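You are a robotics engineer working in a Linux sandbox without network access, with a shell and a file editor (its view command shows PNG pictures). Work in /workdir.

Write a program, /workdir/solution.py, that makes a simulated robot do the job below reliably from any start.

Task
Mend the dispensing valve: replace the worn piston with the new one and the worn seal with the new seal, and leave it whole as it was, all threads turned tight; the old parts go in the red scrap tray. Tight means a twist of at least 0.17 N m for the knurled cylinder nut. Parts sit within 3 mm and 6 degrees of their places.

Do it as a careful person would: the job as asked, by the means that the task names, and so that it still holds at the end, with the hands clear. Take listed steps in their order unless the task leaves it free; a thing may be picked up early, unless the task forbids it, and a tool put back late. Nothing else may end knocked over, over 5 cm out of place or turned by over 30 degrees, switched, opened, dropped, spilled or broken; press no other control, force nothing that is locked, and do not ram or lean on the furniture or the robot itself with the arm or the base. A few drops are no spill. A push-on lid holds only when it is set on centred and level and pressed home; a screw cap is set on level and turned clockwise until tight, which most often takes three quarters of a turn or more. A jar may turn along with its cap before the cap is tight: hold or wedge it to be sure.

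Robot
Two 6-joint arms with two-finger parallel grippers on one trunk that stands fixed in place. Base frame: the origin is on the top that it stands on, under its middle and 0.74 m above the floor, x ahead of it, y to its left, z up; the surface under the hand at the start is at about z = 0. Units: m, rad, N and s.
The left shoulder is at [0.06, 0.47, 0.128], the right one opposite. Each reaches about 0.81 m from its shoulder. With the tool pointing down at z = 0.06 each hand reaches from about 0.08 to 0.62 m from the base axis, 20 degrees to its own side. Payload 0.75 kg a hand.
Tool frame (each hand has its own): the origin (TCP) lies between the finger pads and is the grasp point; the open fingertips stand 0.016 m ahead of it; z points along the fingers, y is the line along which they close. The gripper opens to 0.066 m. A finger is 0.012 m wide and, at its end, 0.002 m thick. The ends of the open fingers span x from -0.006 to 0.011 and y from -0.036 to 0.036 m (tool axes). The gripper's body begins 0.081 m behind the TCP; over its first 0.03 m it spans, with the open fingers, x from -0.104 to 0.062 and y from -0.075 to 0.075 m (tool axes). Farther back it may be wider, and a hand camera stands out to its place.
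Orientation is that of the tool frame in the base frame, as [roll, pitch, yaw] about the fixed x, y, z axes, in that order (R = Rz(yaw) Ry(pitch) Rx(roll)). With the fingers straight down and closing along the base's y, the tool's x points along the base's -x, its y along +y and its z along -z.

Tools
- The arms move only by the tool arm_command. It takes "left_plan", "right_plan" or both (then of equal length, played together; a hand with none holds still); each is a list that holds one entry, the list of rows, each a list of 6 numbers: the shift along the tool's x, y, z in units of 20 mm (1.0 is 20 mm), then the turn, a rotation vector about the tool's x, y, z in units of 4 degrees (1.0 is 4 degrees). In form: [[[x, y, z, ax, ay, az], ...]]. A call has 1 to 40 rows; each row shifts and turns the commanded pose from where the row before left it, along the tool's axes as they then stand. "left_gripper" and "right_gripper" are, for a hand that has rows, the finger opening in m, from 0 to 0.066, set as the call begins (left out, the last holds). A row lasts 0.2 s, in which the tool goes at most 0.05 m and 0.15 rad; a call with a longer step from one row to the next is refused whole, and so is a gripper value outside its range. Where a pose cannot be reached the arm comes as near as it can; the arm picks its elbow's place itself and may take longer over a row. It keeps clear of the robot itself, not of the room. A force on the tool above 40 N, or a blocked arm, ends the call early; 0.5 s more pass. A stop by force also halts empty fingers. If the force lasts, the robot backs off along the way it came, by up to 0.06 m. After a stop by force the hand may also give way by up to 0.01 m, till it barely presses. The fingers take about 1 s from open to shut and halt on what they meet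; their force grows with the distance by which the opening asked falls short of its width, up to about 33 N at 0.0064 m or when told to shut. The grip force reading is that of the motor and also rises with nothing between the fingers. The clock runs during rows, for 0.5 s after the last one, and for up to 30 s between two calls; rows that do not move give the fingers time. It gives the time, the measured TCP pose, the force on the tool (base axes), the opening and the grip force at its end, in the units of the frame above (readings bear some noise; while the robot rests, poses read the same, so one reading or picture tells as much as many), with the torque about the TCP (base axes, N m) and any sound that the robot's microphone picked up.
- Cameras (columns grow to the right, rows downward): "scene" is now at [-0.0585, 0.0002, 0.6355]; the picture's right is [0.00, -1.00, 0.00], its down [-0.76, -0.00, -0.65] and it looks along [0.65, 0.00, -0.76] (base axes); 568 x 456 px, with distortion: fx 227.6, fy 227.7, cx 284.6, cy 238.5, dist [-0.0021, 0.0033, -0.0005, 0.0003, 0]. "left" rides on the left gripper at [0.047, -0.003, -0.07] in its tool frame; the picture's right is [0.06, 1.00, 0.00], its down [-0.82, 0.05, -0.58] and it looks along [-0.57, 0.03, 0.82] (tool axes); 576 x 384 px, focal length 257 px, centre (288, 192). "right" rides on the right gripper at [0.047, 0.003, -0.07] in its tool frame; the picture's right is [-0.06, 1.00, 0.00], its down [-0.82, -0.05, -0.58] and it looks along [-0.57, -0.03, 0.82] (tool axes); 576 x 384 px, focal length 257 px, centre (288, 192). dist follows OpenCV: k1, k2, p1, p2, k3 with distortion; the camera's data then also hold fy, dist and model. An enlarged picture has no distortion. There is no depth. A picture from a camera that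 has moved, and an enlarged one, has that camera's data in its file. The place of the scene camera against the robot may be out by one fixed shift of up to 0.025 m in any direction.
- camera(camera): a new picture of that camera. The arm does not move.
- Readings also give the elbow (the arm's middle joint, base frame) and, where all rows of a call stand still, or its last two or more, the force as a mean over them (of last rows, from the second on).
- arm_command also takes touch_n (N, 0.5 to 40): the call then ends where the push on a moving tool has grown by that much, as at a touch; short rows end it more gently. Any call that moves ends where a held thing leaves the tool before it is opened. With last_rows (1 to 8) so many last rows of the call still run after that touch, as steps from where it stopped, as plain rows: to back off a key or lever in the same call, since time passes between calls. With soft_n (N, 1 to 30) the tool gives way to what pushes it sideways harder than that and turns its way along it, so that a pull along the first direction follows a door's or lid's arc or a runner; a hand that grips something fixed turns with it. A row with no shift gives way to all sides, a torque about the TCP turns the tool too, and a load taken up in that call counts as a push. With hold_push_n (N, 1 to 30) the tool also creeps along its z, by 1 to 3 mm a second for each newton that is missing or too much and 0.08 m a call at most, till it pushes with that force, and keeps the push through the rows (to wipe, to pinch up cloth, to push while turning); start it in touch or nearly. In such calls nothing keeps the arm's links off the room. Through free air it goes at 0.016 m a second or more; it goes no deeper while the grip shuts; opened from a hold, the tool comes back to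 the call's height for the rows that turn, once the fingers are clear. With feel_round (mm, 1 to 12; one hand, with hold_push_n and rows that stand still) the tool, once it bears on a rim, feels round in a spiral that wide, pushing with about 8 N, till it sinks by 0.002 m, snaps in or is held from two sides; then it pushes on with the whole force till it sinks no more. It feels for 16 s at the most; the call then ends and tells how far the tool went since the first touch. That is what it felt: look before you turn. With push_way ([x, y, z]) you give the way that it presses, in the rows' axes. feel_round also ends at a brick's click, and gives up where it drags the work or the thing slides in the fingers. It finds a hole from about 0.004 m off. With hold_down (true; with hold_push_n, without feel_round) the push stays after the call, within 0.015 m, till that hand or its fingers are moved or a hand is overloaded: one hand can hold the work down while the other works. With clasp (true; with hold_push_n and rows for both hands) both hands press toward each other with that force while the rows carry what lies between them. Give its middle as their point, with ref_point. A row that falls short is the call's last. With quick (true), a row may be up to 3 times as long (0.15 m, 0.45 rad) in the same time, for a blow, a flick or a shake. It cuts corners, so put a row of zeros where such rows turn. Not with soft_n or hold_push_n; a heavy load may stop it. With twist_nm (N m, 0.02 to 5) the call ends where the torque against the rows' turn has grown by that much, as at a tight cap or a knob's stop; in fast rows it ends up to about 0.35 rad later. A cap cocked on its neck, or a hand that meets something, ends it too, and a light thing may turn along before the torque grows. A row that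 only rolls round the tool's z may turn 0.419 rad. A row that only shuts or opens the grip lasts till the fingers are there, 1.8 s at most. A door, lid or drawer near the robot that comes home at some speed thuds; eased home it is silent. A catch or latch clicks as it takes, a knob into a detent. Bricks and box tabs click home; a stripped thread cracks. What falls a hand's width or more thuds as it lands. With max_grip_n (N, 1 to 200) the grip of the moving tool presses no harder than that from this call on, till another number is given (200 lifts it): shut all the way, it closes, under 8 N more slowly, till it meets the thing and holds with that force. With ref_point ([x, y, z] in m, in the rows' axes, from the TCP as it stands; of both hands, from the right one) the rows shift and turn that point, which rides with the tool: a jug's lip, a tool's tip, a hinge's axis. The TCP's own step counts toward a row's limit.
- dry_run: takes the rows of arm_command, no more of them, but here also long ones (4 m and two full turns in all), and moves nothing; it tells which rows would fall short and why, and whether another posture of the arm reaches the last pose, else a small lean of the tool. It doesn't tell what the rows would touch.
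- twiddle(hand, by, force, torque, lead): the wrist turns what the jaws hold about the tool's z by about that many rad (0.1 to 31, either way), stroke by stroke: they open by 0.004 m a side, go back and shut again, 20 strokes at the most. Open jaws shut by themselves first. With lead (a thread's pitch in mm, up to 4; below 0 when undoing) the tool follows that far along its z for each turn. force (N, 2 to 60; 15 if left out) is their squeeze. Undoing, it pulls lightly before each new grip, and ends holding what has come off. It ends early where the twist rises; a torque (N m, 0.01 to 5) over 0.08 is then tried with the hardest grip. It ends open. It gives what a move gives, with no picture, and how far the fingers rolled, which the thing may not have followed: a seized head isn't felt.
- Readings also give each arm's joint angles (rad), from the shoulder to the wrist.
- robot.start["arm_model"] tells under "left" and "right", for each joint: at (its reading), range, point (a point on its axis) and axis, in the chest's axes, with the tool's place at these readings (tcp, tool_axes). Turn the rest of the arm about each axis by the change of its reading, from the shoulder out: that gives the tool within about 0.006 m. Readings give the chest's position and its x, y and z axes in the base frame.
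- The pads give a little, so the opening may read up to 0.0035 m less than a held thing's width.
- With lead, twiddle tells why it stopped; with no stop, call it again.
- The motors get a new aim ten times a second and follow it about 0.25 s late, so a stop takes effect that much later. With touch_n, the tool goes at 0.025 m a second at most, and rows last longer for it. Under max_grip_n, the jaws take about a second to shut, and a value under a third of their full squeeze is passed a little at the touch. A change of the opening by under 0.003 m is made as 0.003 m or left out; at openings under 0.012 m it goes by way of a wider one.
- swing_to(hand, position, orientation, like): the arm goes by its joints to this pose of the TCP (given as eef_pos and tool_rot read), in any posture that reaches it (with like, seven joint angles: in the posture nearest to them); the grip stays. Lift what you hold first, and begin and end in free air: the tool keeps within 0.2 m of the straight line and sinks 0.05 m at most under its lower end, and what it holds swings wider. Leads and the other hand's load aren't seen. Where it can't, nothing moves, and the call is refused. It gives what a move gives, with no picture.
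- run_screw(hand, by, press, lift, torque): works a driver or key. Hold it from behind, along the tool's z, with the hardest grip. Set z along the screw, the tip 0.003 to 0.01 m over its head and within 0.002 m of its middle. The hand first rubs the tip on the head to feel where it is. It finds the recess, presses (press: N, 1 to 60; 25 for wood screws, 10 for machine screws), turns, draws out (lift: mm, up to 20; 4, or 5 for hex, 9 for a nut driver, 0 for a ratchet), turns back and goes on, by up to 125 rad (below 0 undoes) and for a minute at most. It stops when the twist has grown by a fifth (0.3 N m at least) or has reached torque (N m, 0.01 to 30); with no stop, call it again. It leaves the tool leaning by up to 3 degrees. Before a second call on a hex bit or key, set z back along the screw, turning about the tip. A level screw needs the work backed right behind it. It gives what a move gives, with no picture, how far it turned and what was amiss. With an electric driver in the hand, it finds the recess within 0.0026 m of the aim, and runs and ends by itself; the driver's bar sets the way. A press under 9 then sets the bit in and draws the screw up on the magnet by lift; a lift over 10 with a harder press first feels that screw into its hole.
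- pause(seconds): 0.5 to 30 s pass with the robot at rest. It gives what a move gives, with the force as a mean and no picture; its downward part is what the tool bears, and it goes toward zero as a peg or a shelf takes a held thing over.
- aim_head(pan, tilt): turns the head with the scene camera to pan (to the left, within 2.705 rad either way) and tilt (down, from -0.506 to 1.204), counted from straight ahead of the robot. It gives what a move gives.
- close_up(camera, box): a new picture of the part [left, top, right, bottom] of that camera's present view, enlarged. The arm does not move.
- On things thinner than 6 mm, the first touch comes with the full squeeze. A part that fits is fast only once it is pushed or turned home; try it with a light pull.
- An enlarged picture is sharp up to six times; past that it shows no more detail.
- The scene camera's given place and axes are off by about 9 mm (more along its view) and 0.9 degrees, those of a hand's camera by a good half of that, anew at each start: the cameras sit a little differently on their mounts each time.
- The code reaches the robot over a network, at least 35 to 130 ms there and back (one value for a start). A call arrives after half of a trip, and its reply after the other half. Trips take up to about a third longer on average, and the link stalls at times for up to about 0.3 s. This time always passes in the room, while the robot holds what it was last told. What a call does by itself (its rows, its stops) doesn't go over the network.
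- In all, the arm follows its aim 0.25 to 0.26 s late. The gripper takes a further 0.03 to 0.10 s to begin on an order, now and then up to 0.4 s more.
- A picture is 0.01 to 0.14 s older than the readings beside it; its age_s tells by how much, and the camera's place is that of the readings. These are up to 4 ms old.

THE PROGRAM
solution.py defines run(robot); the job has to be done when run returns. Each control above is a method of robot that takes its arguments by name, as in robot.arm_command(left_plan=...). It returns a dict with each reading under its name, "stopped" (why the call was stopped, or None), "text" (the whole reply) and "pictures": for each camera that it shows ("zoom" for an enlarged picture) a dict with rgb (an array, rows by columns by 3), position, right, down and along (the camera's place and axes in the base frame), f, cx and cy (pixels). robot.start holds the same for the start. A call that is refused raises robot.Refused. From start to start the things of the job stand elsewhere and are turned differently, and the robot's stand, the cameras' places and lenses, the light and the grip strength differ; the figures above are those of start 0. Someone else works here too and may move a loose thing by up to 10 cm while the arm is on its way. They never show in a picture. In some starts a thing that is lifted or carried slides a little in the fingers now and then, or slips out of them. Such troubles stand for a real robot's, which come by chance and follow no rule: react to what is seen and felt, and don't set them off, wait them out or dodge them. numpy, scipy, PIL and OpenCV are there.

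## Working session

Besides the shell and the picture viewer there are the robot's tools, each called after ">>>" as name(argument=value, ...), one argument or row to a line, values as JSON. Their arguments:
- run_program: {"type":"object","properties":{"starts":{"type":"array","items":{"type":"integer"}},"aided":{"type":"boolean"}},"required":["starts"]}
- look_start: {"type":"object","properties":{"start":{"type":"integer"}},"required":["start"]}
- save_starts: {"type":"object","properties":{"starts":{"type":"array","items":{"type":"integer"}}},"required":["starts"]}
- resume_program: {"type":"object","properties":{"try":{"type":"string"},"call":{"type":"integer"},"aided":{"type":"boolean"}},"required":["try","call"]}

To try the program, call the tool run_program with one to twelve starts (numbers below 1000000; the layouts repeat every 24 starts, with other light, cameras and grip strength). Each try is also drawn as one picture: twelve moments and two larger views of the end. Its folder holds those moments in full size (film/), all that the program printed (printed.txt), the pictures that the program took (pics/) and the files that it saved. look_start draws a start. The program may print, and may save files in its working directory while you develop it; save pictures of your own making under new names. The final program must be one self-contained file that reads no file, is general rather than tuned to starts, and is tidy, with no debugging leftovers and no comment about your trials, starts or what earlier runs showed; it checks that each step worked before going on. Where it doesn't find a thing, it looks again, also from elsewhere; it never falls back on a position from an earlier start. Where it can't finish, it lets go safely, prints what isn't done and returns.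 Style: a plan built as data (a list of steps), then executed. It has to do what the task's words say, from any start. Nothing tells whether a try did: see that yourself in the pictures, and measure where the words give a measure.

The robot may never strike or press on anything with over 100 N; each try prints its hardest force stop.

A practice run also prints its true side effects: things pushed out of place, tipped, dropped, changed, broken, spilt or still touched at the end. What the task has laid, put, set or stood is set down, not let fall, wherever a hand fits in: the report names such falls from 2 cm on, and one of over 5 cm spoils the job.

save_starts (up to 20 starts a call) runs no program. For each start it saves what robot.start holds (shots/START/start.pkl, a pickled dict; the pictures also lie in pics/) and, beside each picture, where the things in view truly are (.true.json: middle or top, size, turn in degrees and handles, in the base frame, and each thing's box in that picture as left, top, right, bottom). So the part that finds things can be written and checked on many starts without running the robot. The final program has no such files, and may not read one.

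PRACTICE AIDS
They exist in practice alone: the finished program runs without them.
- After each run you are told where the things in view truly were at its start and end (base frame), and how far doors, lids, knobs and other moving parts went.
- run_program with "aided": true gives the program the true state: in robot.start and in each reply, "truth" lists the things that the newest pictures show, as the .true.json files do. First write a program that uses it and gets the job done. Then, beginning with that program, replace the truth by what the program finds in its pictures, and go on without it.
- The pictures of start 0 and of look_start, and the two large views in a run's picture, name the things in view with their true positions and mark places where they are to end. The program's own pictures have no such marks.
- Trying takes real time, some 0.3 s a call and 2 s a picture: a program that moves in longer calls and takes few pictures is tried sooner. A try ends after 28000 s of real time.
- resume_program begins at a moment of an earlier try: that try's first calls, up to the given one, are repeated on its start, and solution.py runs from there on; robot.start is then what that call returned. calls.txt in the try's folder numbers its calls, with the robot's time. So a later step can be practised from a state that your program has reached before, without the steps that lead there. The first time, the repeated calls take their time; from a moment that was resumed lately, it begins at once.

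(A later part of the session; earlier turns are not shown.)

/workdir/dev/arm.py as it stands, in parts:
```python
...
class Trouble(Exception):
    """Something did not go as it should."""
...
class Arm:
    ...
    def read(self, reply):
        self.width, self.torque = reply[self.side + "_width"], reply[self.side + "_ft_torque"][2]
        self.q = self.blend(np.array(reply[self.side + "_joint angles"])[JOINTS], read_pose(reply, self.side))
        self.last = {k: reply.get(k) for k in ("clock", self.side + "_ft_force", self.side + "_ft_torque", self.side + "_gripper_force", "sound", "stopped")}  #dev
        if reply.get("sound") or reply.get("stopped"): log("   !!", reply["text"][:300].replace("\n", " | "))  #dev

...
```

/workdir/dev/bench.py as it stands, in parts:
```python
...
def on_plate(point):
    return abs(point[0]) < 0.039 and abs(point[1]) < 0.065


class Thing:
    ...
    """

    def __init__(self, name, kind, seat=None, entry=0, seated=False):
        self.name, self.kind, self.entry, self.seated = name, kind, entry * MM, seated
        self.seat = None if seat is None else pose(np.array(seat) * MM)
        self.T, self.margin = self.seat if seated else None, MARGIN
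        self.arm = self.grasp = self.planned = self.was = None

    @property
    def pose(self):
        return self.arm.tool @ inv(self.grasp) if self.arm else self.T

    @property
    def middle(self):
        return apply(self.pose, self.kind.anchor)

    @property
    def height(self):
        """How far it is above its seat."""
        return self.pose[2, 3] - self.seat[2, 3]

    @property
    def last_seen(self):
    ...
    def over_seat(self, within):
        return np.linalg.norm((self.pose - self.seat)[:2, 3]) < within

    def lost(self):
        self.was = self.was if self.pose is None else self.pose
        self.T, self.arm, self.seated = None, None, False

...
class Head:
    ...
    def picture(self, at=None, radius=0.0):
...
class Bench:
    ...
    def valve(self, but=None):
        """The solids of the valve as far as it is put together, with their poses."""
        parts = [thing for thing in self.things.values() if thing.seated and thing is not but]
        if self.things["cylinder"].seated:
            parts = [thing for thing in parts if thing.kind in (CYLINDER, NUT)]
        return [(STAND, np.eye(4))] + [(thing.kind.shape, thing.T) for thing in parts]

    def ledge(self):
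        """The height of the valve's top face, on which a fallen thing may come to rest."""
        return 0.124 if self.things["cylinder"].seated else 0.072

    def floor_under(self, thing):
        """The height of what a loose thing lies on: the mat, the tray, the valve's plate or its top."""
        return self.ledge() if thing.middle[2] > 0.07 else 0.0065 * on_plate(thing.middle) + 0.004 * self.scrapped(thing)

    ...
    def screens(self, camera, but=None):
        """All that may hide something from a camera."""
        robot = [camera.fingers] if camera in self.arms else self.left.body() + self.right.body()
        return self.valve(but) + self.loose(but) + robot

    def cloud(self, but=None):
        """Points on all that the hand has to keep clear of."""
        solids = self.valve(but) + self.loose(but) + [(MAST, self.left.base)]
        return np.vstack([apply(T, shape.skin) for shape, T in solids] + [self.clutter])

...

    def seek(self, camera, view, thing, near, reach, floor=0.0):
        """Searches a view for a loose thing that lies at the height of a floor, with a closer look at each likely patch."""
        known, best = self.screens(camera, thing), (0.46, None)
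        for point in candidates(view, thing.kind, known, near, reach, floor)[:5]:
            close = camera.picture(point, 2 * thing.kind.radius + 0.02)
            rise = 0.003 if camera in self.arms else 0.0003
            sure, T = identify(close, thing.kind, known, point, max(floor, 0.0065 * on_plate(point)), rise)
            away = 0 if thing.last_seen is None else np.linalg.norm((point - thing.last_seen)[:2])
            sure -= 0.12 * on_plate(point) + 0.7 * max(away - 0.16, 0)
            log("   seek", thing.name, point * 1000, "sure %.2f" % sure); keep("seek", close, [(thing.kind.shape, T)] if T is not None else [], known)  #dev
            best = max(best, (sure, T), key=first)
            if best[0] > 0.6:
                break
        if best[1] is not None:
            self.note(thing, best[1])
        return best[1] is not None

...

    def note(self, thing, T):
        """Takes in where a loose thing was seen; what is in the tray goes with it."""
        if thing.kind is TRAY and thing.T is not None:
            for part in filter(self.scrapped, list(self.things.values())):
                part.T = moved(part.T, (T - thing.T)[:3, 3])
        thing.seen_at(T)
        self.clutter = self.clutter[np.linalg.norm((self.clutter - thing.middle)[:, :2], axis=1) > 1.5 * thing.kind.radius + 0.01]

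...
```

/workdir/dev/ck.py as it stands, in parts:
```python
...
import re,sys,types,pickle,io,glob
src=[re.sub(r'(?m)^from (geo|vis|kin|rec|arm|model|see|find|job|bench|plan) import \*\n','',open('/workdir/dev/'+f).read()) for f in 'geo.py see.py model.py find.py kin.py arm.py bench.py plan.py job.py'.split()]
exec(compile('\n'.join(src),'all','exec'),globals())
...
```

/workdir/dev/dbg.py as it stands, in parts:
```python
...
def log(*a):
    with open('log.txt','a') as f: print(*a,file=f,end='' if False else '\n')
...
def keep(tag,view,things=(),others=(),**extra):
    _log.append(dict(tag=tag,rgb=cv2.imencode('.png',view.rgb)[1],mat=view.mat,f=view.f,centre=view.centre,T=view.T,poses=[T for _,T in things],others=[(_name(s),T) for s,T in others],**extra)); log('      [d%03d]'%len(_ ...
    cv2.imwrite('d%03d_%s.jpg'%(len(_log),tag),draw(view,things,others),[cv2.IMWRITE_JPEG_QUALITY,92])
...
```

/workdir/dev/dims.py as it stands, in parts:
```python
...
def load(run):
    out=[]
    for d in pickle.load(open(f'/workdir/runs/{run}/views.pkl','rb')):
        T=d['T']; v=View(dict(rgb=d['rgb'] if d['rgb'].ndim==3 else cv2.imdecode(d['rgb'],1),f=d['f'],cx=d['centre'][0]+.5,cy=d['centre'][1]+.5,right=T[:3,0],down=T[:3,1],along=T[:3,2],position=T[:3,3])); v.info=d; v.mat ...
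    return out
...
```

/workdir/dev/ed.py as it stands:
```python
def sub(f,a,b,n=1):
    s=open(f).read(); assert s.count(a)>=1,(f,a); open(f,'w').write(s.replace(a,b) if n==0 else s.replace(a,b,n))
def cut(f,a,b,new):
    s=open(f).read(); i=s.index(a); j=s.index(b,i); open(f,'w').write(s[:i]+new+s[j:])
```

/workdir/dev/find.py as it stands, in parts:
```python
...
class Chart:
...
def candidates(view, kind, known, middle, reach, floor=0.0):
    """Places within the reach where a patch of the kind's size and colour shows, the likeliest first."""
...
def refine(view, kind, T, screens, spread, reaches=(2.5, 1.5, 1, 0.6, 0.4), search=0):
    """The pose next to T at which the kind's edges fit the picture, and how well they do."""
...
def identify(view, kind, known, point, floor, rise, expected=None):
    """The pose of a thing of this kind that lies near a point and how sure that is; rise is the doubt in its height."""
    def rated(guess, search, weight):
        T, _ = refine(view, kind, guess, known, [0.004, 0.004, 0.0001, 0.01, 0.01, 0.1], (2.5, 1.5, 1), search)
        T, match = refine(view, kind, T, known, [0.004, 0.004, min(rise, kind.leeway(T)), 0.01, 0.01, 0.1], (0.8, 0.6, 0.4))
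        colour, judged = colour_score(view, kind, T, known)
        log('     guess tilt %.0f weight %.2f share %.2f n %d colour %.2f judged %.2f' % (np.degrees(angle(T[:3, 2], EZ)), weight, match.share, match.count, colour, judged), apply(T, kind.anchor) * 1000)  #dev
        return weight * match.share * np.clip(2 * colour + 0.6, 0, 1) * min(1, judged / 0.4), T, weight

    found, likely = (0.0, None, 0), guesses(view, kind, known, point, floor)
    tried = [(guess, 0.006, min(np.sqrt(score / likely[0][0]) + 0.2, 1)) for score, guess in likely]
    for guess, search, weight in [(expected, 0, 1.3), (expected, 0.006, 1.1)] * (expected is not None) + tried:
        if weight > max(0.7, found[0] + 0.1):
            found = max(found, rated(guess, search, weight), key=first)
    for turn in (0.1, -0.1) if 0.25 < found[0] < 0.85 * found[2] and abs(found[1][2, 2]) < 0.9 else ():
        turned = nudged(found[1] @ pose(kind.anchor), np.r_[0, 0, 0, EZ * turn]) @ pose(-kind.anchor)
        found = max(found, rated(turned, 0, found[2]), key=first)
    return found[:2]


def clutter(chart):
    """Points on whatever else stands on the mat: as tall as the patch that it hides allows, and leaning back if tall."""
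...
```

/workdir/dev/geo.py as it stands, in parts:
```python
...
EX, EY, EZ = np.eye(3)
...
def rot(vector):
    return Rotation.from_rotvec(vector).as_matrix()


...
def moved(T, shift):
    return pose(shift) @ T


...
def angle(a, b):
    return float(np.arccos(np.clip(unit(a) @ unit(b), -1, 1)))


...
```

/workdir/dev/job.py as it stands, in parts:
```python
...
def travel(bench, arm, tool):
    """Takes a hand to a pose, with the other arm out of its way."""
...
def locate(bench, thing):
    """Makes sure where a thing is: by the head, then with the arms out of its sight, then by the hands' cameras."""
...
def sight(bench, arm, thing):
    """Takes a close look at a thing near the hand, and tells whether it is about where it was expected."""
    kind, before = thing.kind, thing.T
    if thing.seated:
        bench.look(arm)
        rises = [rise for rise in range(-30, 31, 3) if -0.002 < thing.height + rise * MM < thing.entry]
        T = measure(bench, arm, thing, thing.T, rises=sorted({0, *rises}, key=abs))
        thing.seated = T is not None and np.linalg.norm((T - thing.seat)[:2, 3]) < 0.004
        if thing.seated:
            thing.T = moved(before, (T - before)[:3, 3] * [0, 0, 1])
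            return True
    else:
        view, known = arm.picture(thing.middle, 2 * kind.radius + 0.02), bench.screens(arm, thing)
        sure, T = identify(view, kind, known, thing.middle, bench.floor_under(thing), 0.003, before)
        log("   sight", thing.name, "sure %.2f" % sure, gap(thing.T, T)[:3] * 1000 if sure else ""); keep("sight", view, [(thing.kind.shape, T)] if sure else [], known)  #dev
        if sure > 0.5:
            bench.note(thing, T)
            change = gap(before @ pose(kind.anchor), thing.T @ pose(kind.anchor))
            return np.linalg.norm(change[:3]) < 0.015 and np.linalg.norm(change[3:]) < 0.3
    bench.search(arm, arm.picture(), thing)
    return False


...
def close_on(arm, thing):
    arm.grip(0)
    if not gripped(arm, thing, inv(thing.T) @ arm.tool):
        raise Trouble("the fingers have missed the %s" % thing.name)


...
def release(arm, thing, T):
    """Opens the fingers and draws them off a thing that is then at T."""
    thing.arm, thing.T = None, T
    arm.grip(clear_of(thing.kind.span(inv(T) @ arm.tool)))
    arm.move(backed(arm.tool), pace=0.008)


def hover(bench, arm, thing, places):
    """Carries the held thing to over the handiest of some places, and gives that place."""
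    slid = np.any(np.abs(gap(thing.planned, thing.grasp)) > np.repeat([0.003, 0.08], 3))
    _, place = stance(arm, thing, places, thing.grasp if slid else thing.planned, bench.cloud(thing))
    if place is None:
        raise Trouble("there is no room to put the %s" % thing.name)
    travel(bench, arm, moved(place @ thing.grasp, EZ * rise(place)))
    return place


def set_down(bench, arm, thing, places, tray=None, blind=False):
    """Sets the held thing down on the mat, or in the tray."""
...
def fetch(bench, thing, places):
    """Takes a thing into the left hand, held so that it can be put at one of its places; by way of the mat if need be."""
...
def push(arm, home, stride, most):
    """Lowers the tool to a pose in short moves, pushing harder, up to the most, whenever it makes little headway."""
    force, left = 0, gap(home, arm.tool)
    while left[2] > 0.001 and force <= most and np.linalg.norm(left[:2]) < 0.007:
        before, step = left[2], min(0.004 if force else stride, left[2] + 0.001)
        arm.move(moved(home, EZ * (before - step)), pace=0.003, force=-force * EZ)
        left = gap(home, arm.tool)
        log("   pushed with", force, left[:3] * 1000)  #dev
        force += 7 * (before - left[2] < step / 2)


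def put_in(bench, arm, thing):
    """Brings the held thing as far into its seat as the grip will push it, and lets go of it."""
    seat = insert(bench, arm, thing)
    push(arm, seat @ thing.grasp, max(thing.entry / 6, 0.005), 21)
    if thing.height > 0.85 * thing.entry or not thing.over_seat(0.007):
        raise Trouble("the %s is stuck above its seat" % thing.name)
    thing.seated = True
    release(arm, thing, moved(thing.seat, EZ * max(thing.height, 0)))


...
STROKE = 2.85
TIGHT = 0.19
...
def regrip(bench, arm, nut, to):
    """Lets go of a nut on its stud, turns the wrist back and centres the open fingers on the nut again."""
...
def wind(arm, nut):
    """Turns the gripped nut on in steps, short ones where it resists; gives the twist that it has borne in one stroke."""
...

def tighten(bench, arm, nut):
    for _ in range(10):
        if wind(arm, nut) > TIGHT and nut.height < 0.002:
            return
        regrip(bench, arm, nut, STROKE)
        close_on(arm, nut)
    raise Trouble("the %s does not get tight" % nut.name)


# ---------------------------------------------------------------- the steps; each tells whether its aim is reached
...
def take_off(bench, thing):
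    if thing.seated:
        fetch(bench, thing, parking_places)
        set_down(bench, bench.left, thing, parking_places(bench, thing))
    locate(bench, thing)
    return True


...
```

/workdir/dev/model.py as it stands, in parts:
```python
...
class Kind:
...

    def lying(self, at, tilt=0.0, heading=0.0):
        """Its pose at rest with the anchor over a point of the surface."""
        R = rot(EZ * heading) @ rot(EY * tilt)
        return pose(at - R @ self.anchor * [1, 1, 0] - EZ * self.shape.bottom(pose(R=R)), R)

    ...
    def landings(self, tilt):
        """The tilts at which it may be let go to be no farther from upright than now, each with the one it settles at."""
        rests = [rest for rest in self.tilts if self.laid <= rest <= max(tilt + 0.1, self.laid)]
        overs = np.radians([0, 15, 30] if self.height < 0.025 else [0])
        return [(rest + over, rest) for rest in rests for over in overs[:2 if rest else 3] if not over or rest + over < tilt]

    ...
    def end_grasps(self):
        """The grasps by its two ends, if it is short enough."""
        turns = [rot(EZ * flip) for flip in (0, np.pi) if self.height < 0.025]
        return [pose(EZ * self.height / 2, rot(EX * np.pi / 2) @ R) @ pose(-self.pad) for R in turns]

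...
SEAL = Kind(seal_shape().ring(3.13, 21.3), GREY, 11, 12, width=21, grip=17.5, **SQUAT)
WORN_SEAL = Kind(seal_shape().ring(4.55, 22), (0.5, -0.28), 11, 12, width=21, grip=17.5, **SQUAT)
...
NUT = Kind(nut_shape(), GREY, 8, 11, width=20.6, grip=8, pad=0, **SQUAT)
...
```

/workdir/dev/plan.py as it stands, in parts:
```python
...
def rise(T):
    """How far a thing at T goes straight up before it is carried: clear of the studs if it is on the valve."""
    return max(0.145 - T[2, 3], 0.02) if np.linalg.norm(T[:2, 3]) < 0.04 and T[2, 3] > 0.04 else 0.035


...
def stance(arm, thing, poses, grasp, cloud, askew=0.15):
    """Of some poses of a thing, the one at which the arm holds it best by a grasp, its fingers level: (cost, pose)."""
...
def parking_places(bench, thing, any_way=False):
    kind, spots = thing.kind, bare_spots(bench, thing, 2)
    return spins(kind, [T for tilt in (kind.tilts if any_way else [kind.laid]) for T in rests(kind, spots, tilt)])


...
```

```bash
cd /workdir/dev && python3 - <<'E'
from ed import *
sub('job.py','while left[2] > 0.001 and force <= most','while left[2] > 0.002 and force <= most')
sub('job.py','''    if thing.height > 0.85 * thing.entry or not thing.over_seat(0.007):''','''    if thing.height > (0.85 * thing.entry if thing.over_seat(0.007) else 0.002):''')
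sub('job.py','''    _, place = stance(arm, thing, places, thing.grasp if slid else thing.planned, bench.cloud(thing))
    if place is None:
        raise Trouble("there is no room to put the %s" % thing.name)
    travel(bench, arm, moved(place @ thing.grasp, EZ * rise(place)))
    return place
''','''    for grasp in [thing.grasp] * int(slid) + [thing.planned]:
        _, place = stance(arm, thing, places, grasp, bench.cloud(thing))
        if place is not None:
            travel(bench, arm, moved(place @ thing.grasp, EZ * rise(place)))
            return place
    raise Trouble("there is no room to put the %s" % thing.name)
''')
sub('job.py','''    if thing.seated:
        fetch(bench, thing, parking_places)
        set_down(bench, bench.left, thing, parking_places(bench, thing))
    locate(bench, thing)
    return True
''','''    if thing.on_valve:
        fetch(bench, thing, parking_places)
        set_down(bench, bench.left, thing, parking_places(bench, thing))
    locate(bench, thing)
    return not thing.on_valve
''')
sub('bench.py','''    @property
    def last_seen(self):''','''    @property
    def on_valve(self):
        """Whether it is in its seat, or has fallen on top of the valve."""
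        return self.seated or (self.T is not None and self.middle[2] > 0.07)

    @property
    def last_seen(self):''')
sub('bench.py','return self.ledge() if thing.middle[2] > 0.07 else','return self.ledge() if thing.on_valve else')
cut('bench.py','    def seek(self, camera, view','    def note(self, thing, T):','''    def suspects(self, view, thing, known):
        """Patches that may be a loose thing, each with its floor: on the valve, round where it was, all over the bench."""
        areas = [((0, -0.03, 0), 0.33 + 2.5 * thing.kind.radius, 0.0)]
        if thing.last_seen is not None:
            areas = [(np.zeros(3), 0.04, self.ledge())] * (thing.kind.radius < 0.02) + [(thing.last_seen, 0.16, 0.0)] + areas
        for near, reach, floor in areas:
            for point in candidates(view, thing.kind, known, near, reach, floor)[:5]:
                yield point, floor or 0.0065 * on_plate(point)

    def search(self, camera, view, thing):
        """Searches a view for a loose thing, with a closer look at each likely patch; tells whether it shows."""
        known, best = self.screens(camera, thing), (0.46, None)
        for point, floor in self.suspects(view, thing, known):
            close = camera.picture(point, 2 * thing.kind.radius + 0.02)
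            sure, T = identify(close, thing.kind, known, point, floor, 0.003 if camera in self.arms else 0.0003)
            away = 0 if thing.last_seen is None else np.linalg.norm((point - thing.last_seen)[:2])
            sure -= 0.12 * on_plate(point) + 0.7 * max(away - 0.16, 0)
            log("   seek", thing.name, point * 1000, "sure %.2f" % sure); keep("seek", close, [(thing.kind.shape, T)] if T is not None else [], known)  #dev
            best = max(best, (sure, T), key=first)
            if best[0] > 0.6:
                break
        if best[1] is None:
            thing.lost()
        else:
            self.note(thing, best[1])
        return best[1] is not None

''')
sub('job.py','''def tighten(bench, arm, nut):
    for _ in range(10):
        if wind(arm, nut) > TIGHT and nut.height < 0.002:
            return
        regrip(bench, arm, nut, STROKE)
        close_on(arm, nut)
    raise Trouble("the %s does not get tight" % nut.name)
''','''def tighten(bench, arm, nut):
    """Winds the gripped nut on stroke by stroke, and tells whether it has become tight on its seat."""
    for _ in range(10):
        if wind(arm, nut) > TIGHT and nut.height < 0.002:
            return True
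        regrip(bench, arm, nut, STROKE)
        close_on(arm, nut)
    return False
''')
sub('job.py','''    tighten(bench, arm, nut)
    release(arm, nut, nut.seat)
    return sight(bench, arm, nut) and abs(nut.height) < 0.002
''','''    tight = tighten(bench, arm, nut)
    release(arm, nut, nut.seat if tight else nut.T)
    if not tight:
        take_off(bench, nut)
    return tight and sight(bench, arm, nut) and abs(nut.height) < 0.002
''')
sub('find.py','''    return found[:2]


def clutter''','''    if found[1] is not None and kind.squat:
        reverse = found[1] @ pose(kind.anchor, rot(EX * np.pi)) @ pose(-kind.anchor)
        found = max(found, rated(reverse, 0, 0.95 * found[2]), key=first)
    return found[:2]


def clutter''')
sub('model.py','''.max()

    def lying(''','''.max()
        self.squat = self.height < 0.025

    def lying(''')
sub('model.py','[0, 15, 30] if self.height < 0.025 else [0]','[0, 15, 30] if self.squat else [0]')
sub('model.py','for flip in (0, np.pi) if self.height < 0.025]','for flip in (0, np.pi) if self.squat]')
E
cat > t32.py <<'E'
"""flip test on saved sight views: python3 t32.py word runs..."""
import builtins,re,sys,time
builtins.log=lambda *a:0; builtins.keep=lambda *a,**k:0
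from dims import *
from bench import *
KN={'new seal':SEAL,'worn seal':WORN_SEAL,'left nut':NUT,'right nut':NUT}
for run in sys.argv[2:]:
    A=load(run); L=open(f'../runs/{run}/log.txt').read().split('\n'); print(run[4:],end=' ')
    for a,b in zip(L,L[1:]):
        m=re.match(r'\s+sight (.*?) sure (\S+)',a)
        if m and m[1] in KN and re.search(sys.argv[1],m[1]) and float(m[2])>0.5:
            n=int(b.strip()[2:5]); v=A[n-1]; k=KN[m[1]]; T0=v.info['poses'][0]; known=[(eval(s),T) for s,T in v.info['others']]
            sh=[]
            for T in (T0,T0@pose(k.anchor,rot(EX*np.pi))@pose(-k.anchor)):
                T,_=refine(v,k,T,known,[0.004,0.004,0.0001,0.01,0.01,0.1],(2.5,1.5,1)); T,mt=refine(v,k,T,known,[0.004,0.004,0.003,0.01,0.01,0.1],(0.8,0.6,0.4)); sh.append(mt.share)
            print('%d:t%.0f %.0f/%.0f%s'%(n,np.degrees(angle(T0[:3,2],EZ)),100*sh[0],100*sh[1],'!!' if 0.95*sh[1]>sh[0] else ''),end=' | ')
    print()
E
python3 t32.py 'nut' 040_start129 040_start125 040_start130 038_start122 037_start96 037_start102 037_start116; python3 t32.py 'seal' 040_start128 040_start125 040_start130 038_start122 038_start120 037_start96 037_start102 037_start116 037_start105 037_start101
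```

```text
start129 31:t0 85/53 | 46:t0 88/55 | 144:t0 90/57 | 153:t179 67/68 | 157:t180 87/69 | 159:t180 66/79!! | 163:t180 58/57 | 165:t0 72/66 | 167:t1 73/76 | 
start125 31:t0 90/44 | 48:t0 83/41 | 186:t1 85/59 | 198:t90 72/50 | 202:t90 75/46 | 204:t92 73/50 | 208:t1 83/49 | 210:t1 91/59 | 225:t1 89/40 | 
start130 49:t0 87/55 | 64:t1 87/55 | 183:t1 85/54 | 188:t90 84/38 | 192:t90 78/40 | 194:t93 54/50 | 198:t0 84/51 | 200:t1 86/56 | 220:t1 84/53 | 
start122 47:t0 87/47 | 
start96 40:t1 87/57 | 55:t0 85/57 | 147:t1 85/54 | 162:t1 86/49 | 
start102 34:t0 83/30 | 52:t0 80/39 | 129:t0 80/33 | 144:t0 80/32 | 
start116 31:t0 81/50 | 46:t0 80/31 | 125:t1 80/48 | 140:t0 84/51 | 
start128 80:t0 87/67 | 82:t0 93/80 | 98:t90 79/54 | 102:t89 80/47 | 104:t89 75/45 | 108:t1 94/75 | 110:t0 96/76 | 
start125 86:t1 85/73 | 90:t0 90/70 | 92:t0 92/74 | 96:t1 89/73 | 98:t0 92/73 | 
start130 101:t92 82/55 | 108:t0 87/78 | 112:t0 89/72 | 114:t0 93/76 | 119:t180 86/87 | 123:t90 91/67 | 125:t89 85/49 | 129:t1 95/74 | 131:t1 94/74 | 
start122 82:t0 83/78 | 84:t0 92/74 | 101:t0 93/75 | 
start120 104:t0 79/75 | 106:t0 93/76 | 111:t89 78/54 | 115:t89 89/67 | 117:t89 76/44 | 121:t1 92/70 | 123:t0 93/76 | 
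start96 90:t0 90/68 | 103:t0 96/76 | 
start102 87:t0 82/76 | 89:t0 96/76 | 
start116 81:t0 85/70 | 83:t0 89/76 | 
start105 80:t1 92/78 | 82:t0 96/78 | 
start101 80:t1 85/75 | 82:t0 96/76 | 
```

```bash
cd /workdir; ls; ls dev; wc -l dev/{geo,see,model,find,kin,arm,bench,plan,job}.py; ls runs | tail -5
```

```text
base0.py
dev
dev_bak1
dev_bak2
dev_bak3
mont.py
pics
runs
shots
solution.py
solution_v1.py
start0
arm.py
bench.py
build.py
bundle.py
cal0.pkl
cal2.pkl
cal8.pkl
calls.py
ck.py
dbg.py
dims.py
drops.py
e1.py
e2.py
e3.py
e4.py
e5.py
e6.py
e7.py
ed.py
find.py
geo.py
job.py
kin.py
lg.sh
model.py
old
plan.py
plot.py
poses.pkl
rec.py
see.py
sm.sh
stop.py
t1.py
t10.py
t11.py
t12.py
t13.py
t14.py
t15.py
t16.py
t17.py
t18.py
t19.py
t2.py
t20.py
t21.py
t22.py
t23.py
t24.py
t25.py
t26.py
t27.py
t28.py
t29.py
t3.py
t30.pkl
t30.py
t31.py
t32.py
t4.py
t4b.py
t5.py
t6.py
t7.py
t8.py
t9.py
vis.py
   85 dev/geo.py
  284 dev/see.py
  152 dev/model.py
  144 dev/find.py
   63 dev/kin.py
  281 dev/arm.py
  242 dev/bench.py
  197 dev/plan.py
  521 dev/job.py
 1969 total
040_start125
040_start127
040_start128
040_start129
040_start130
```

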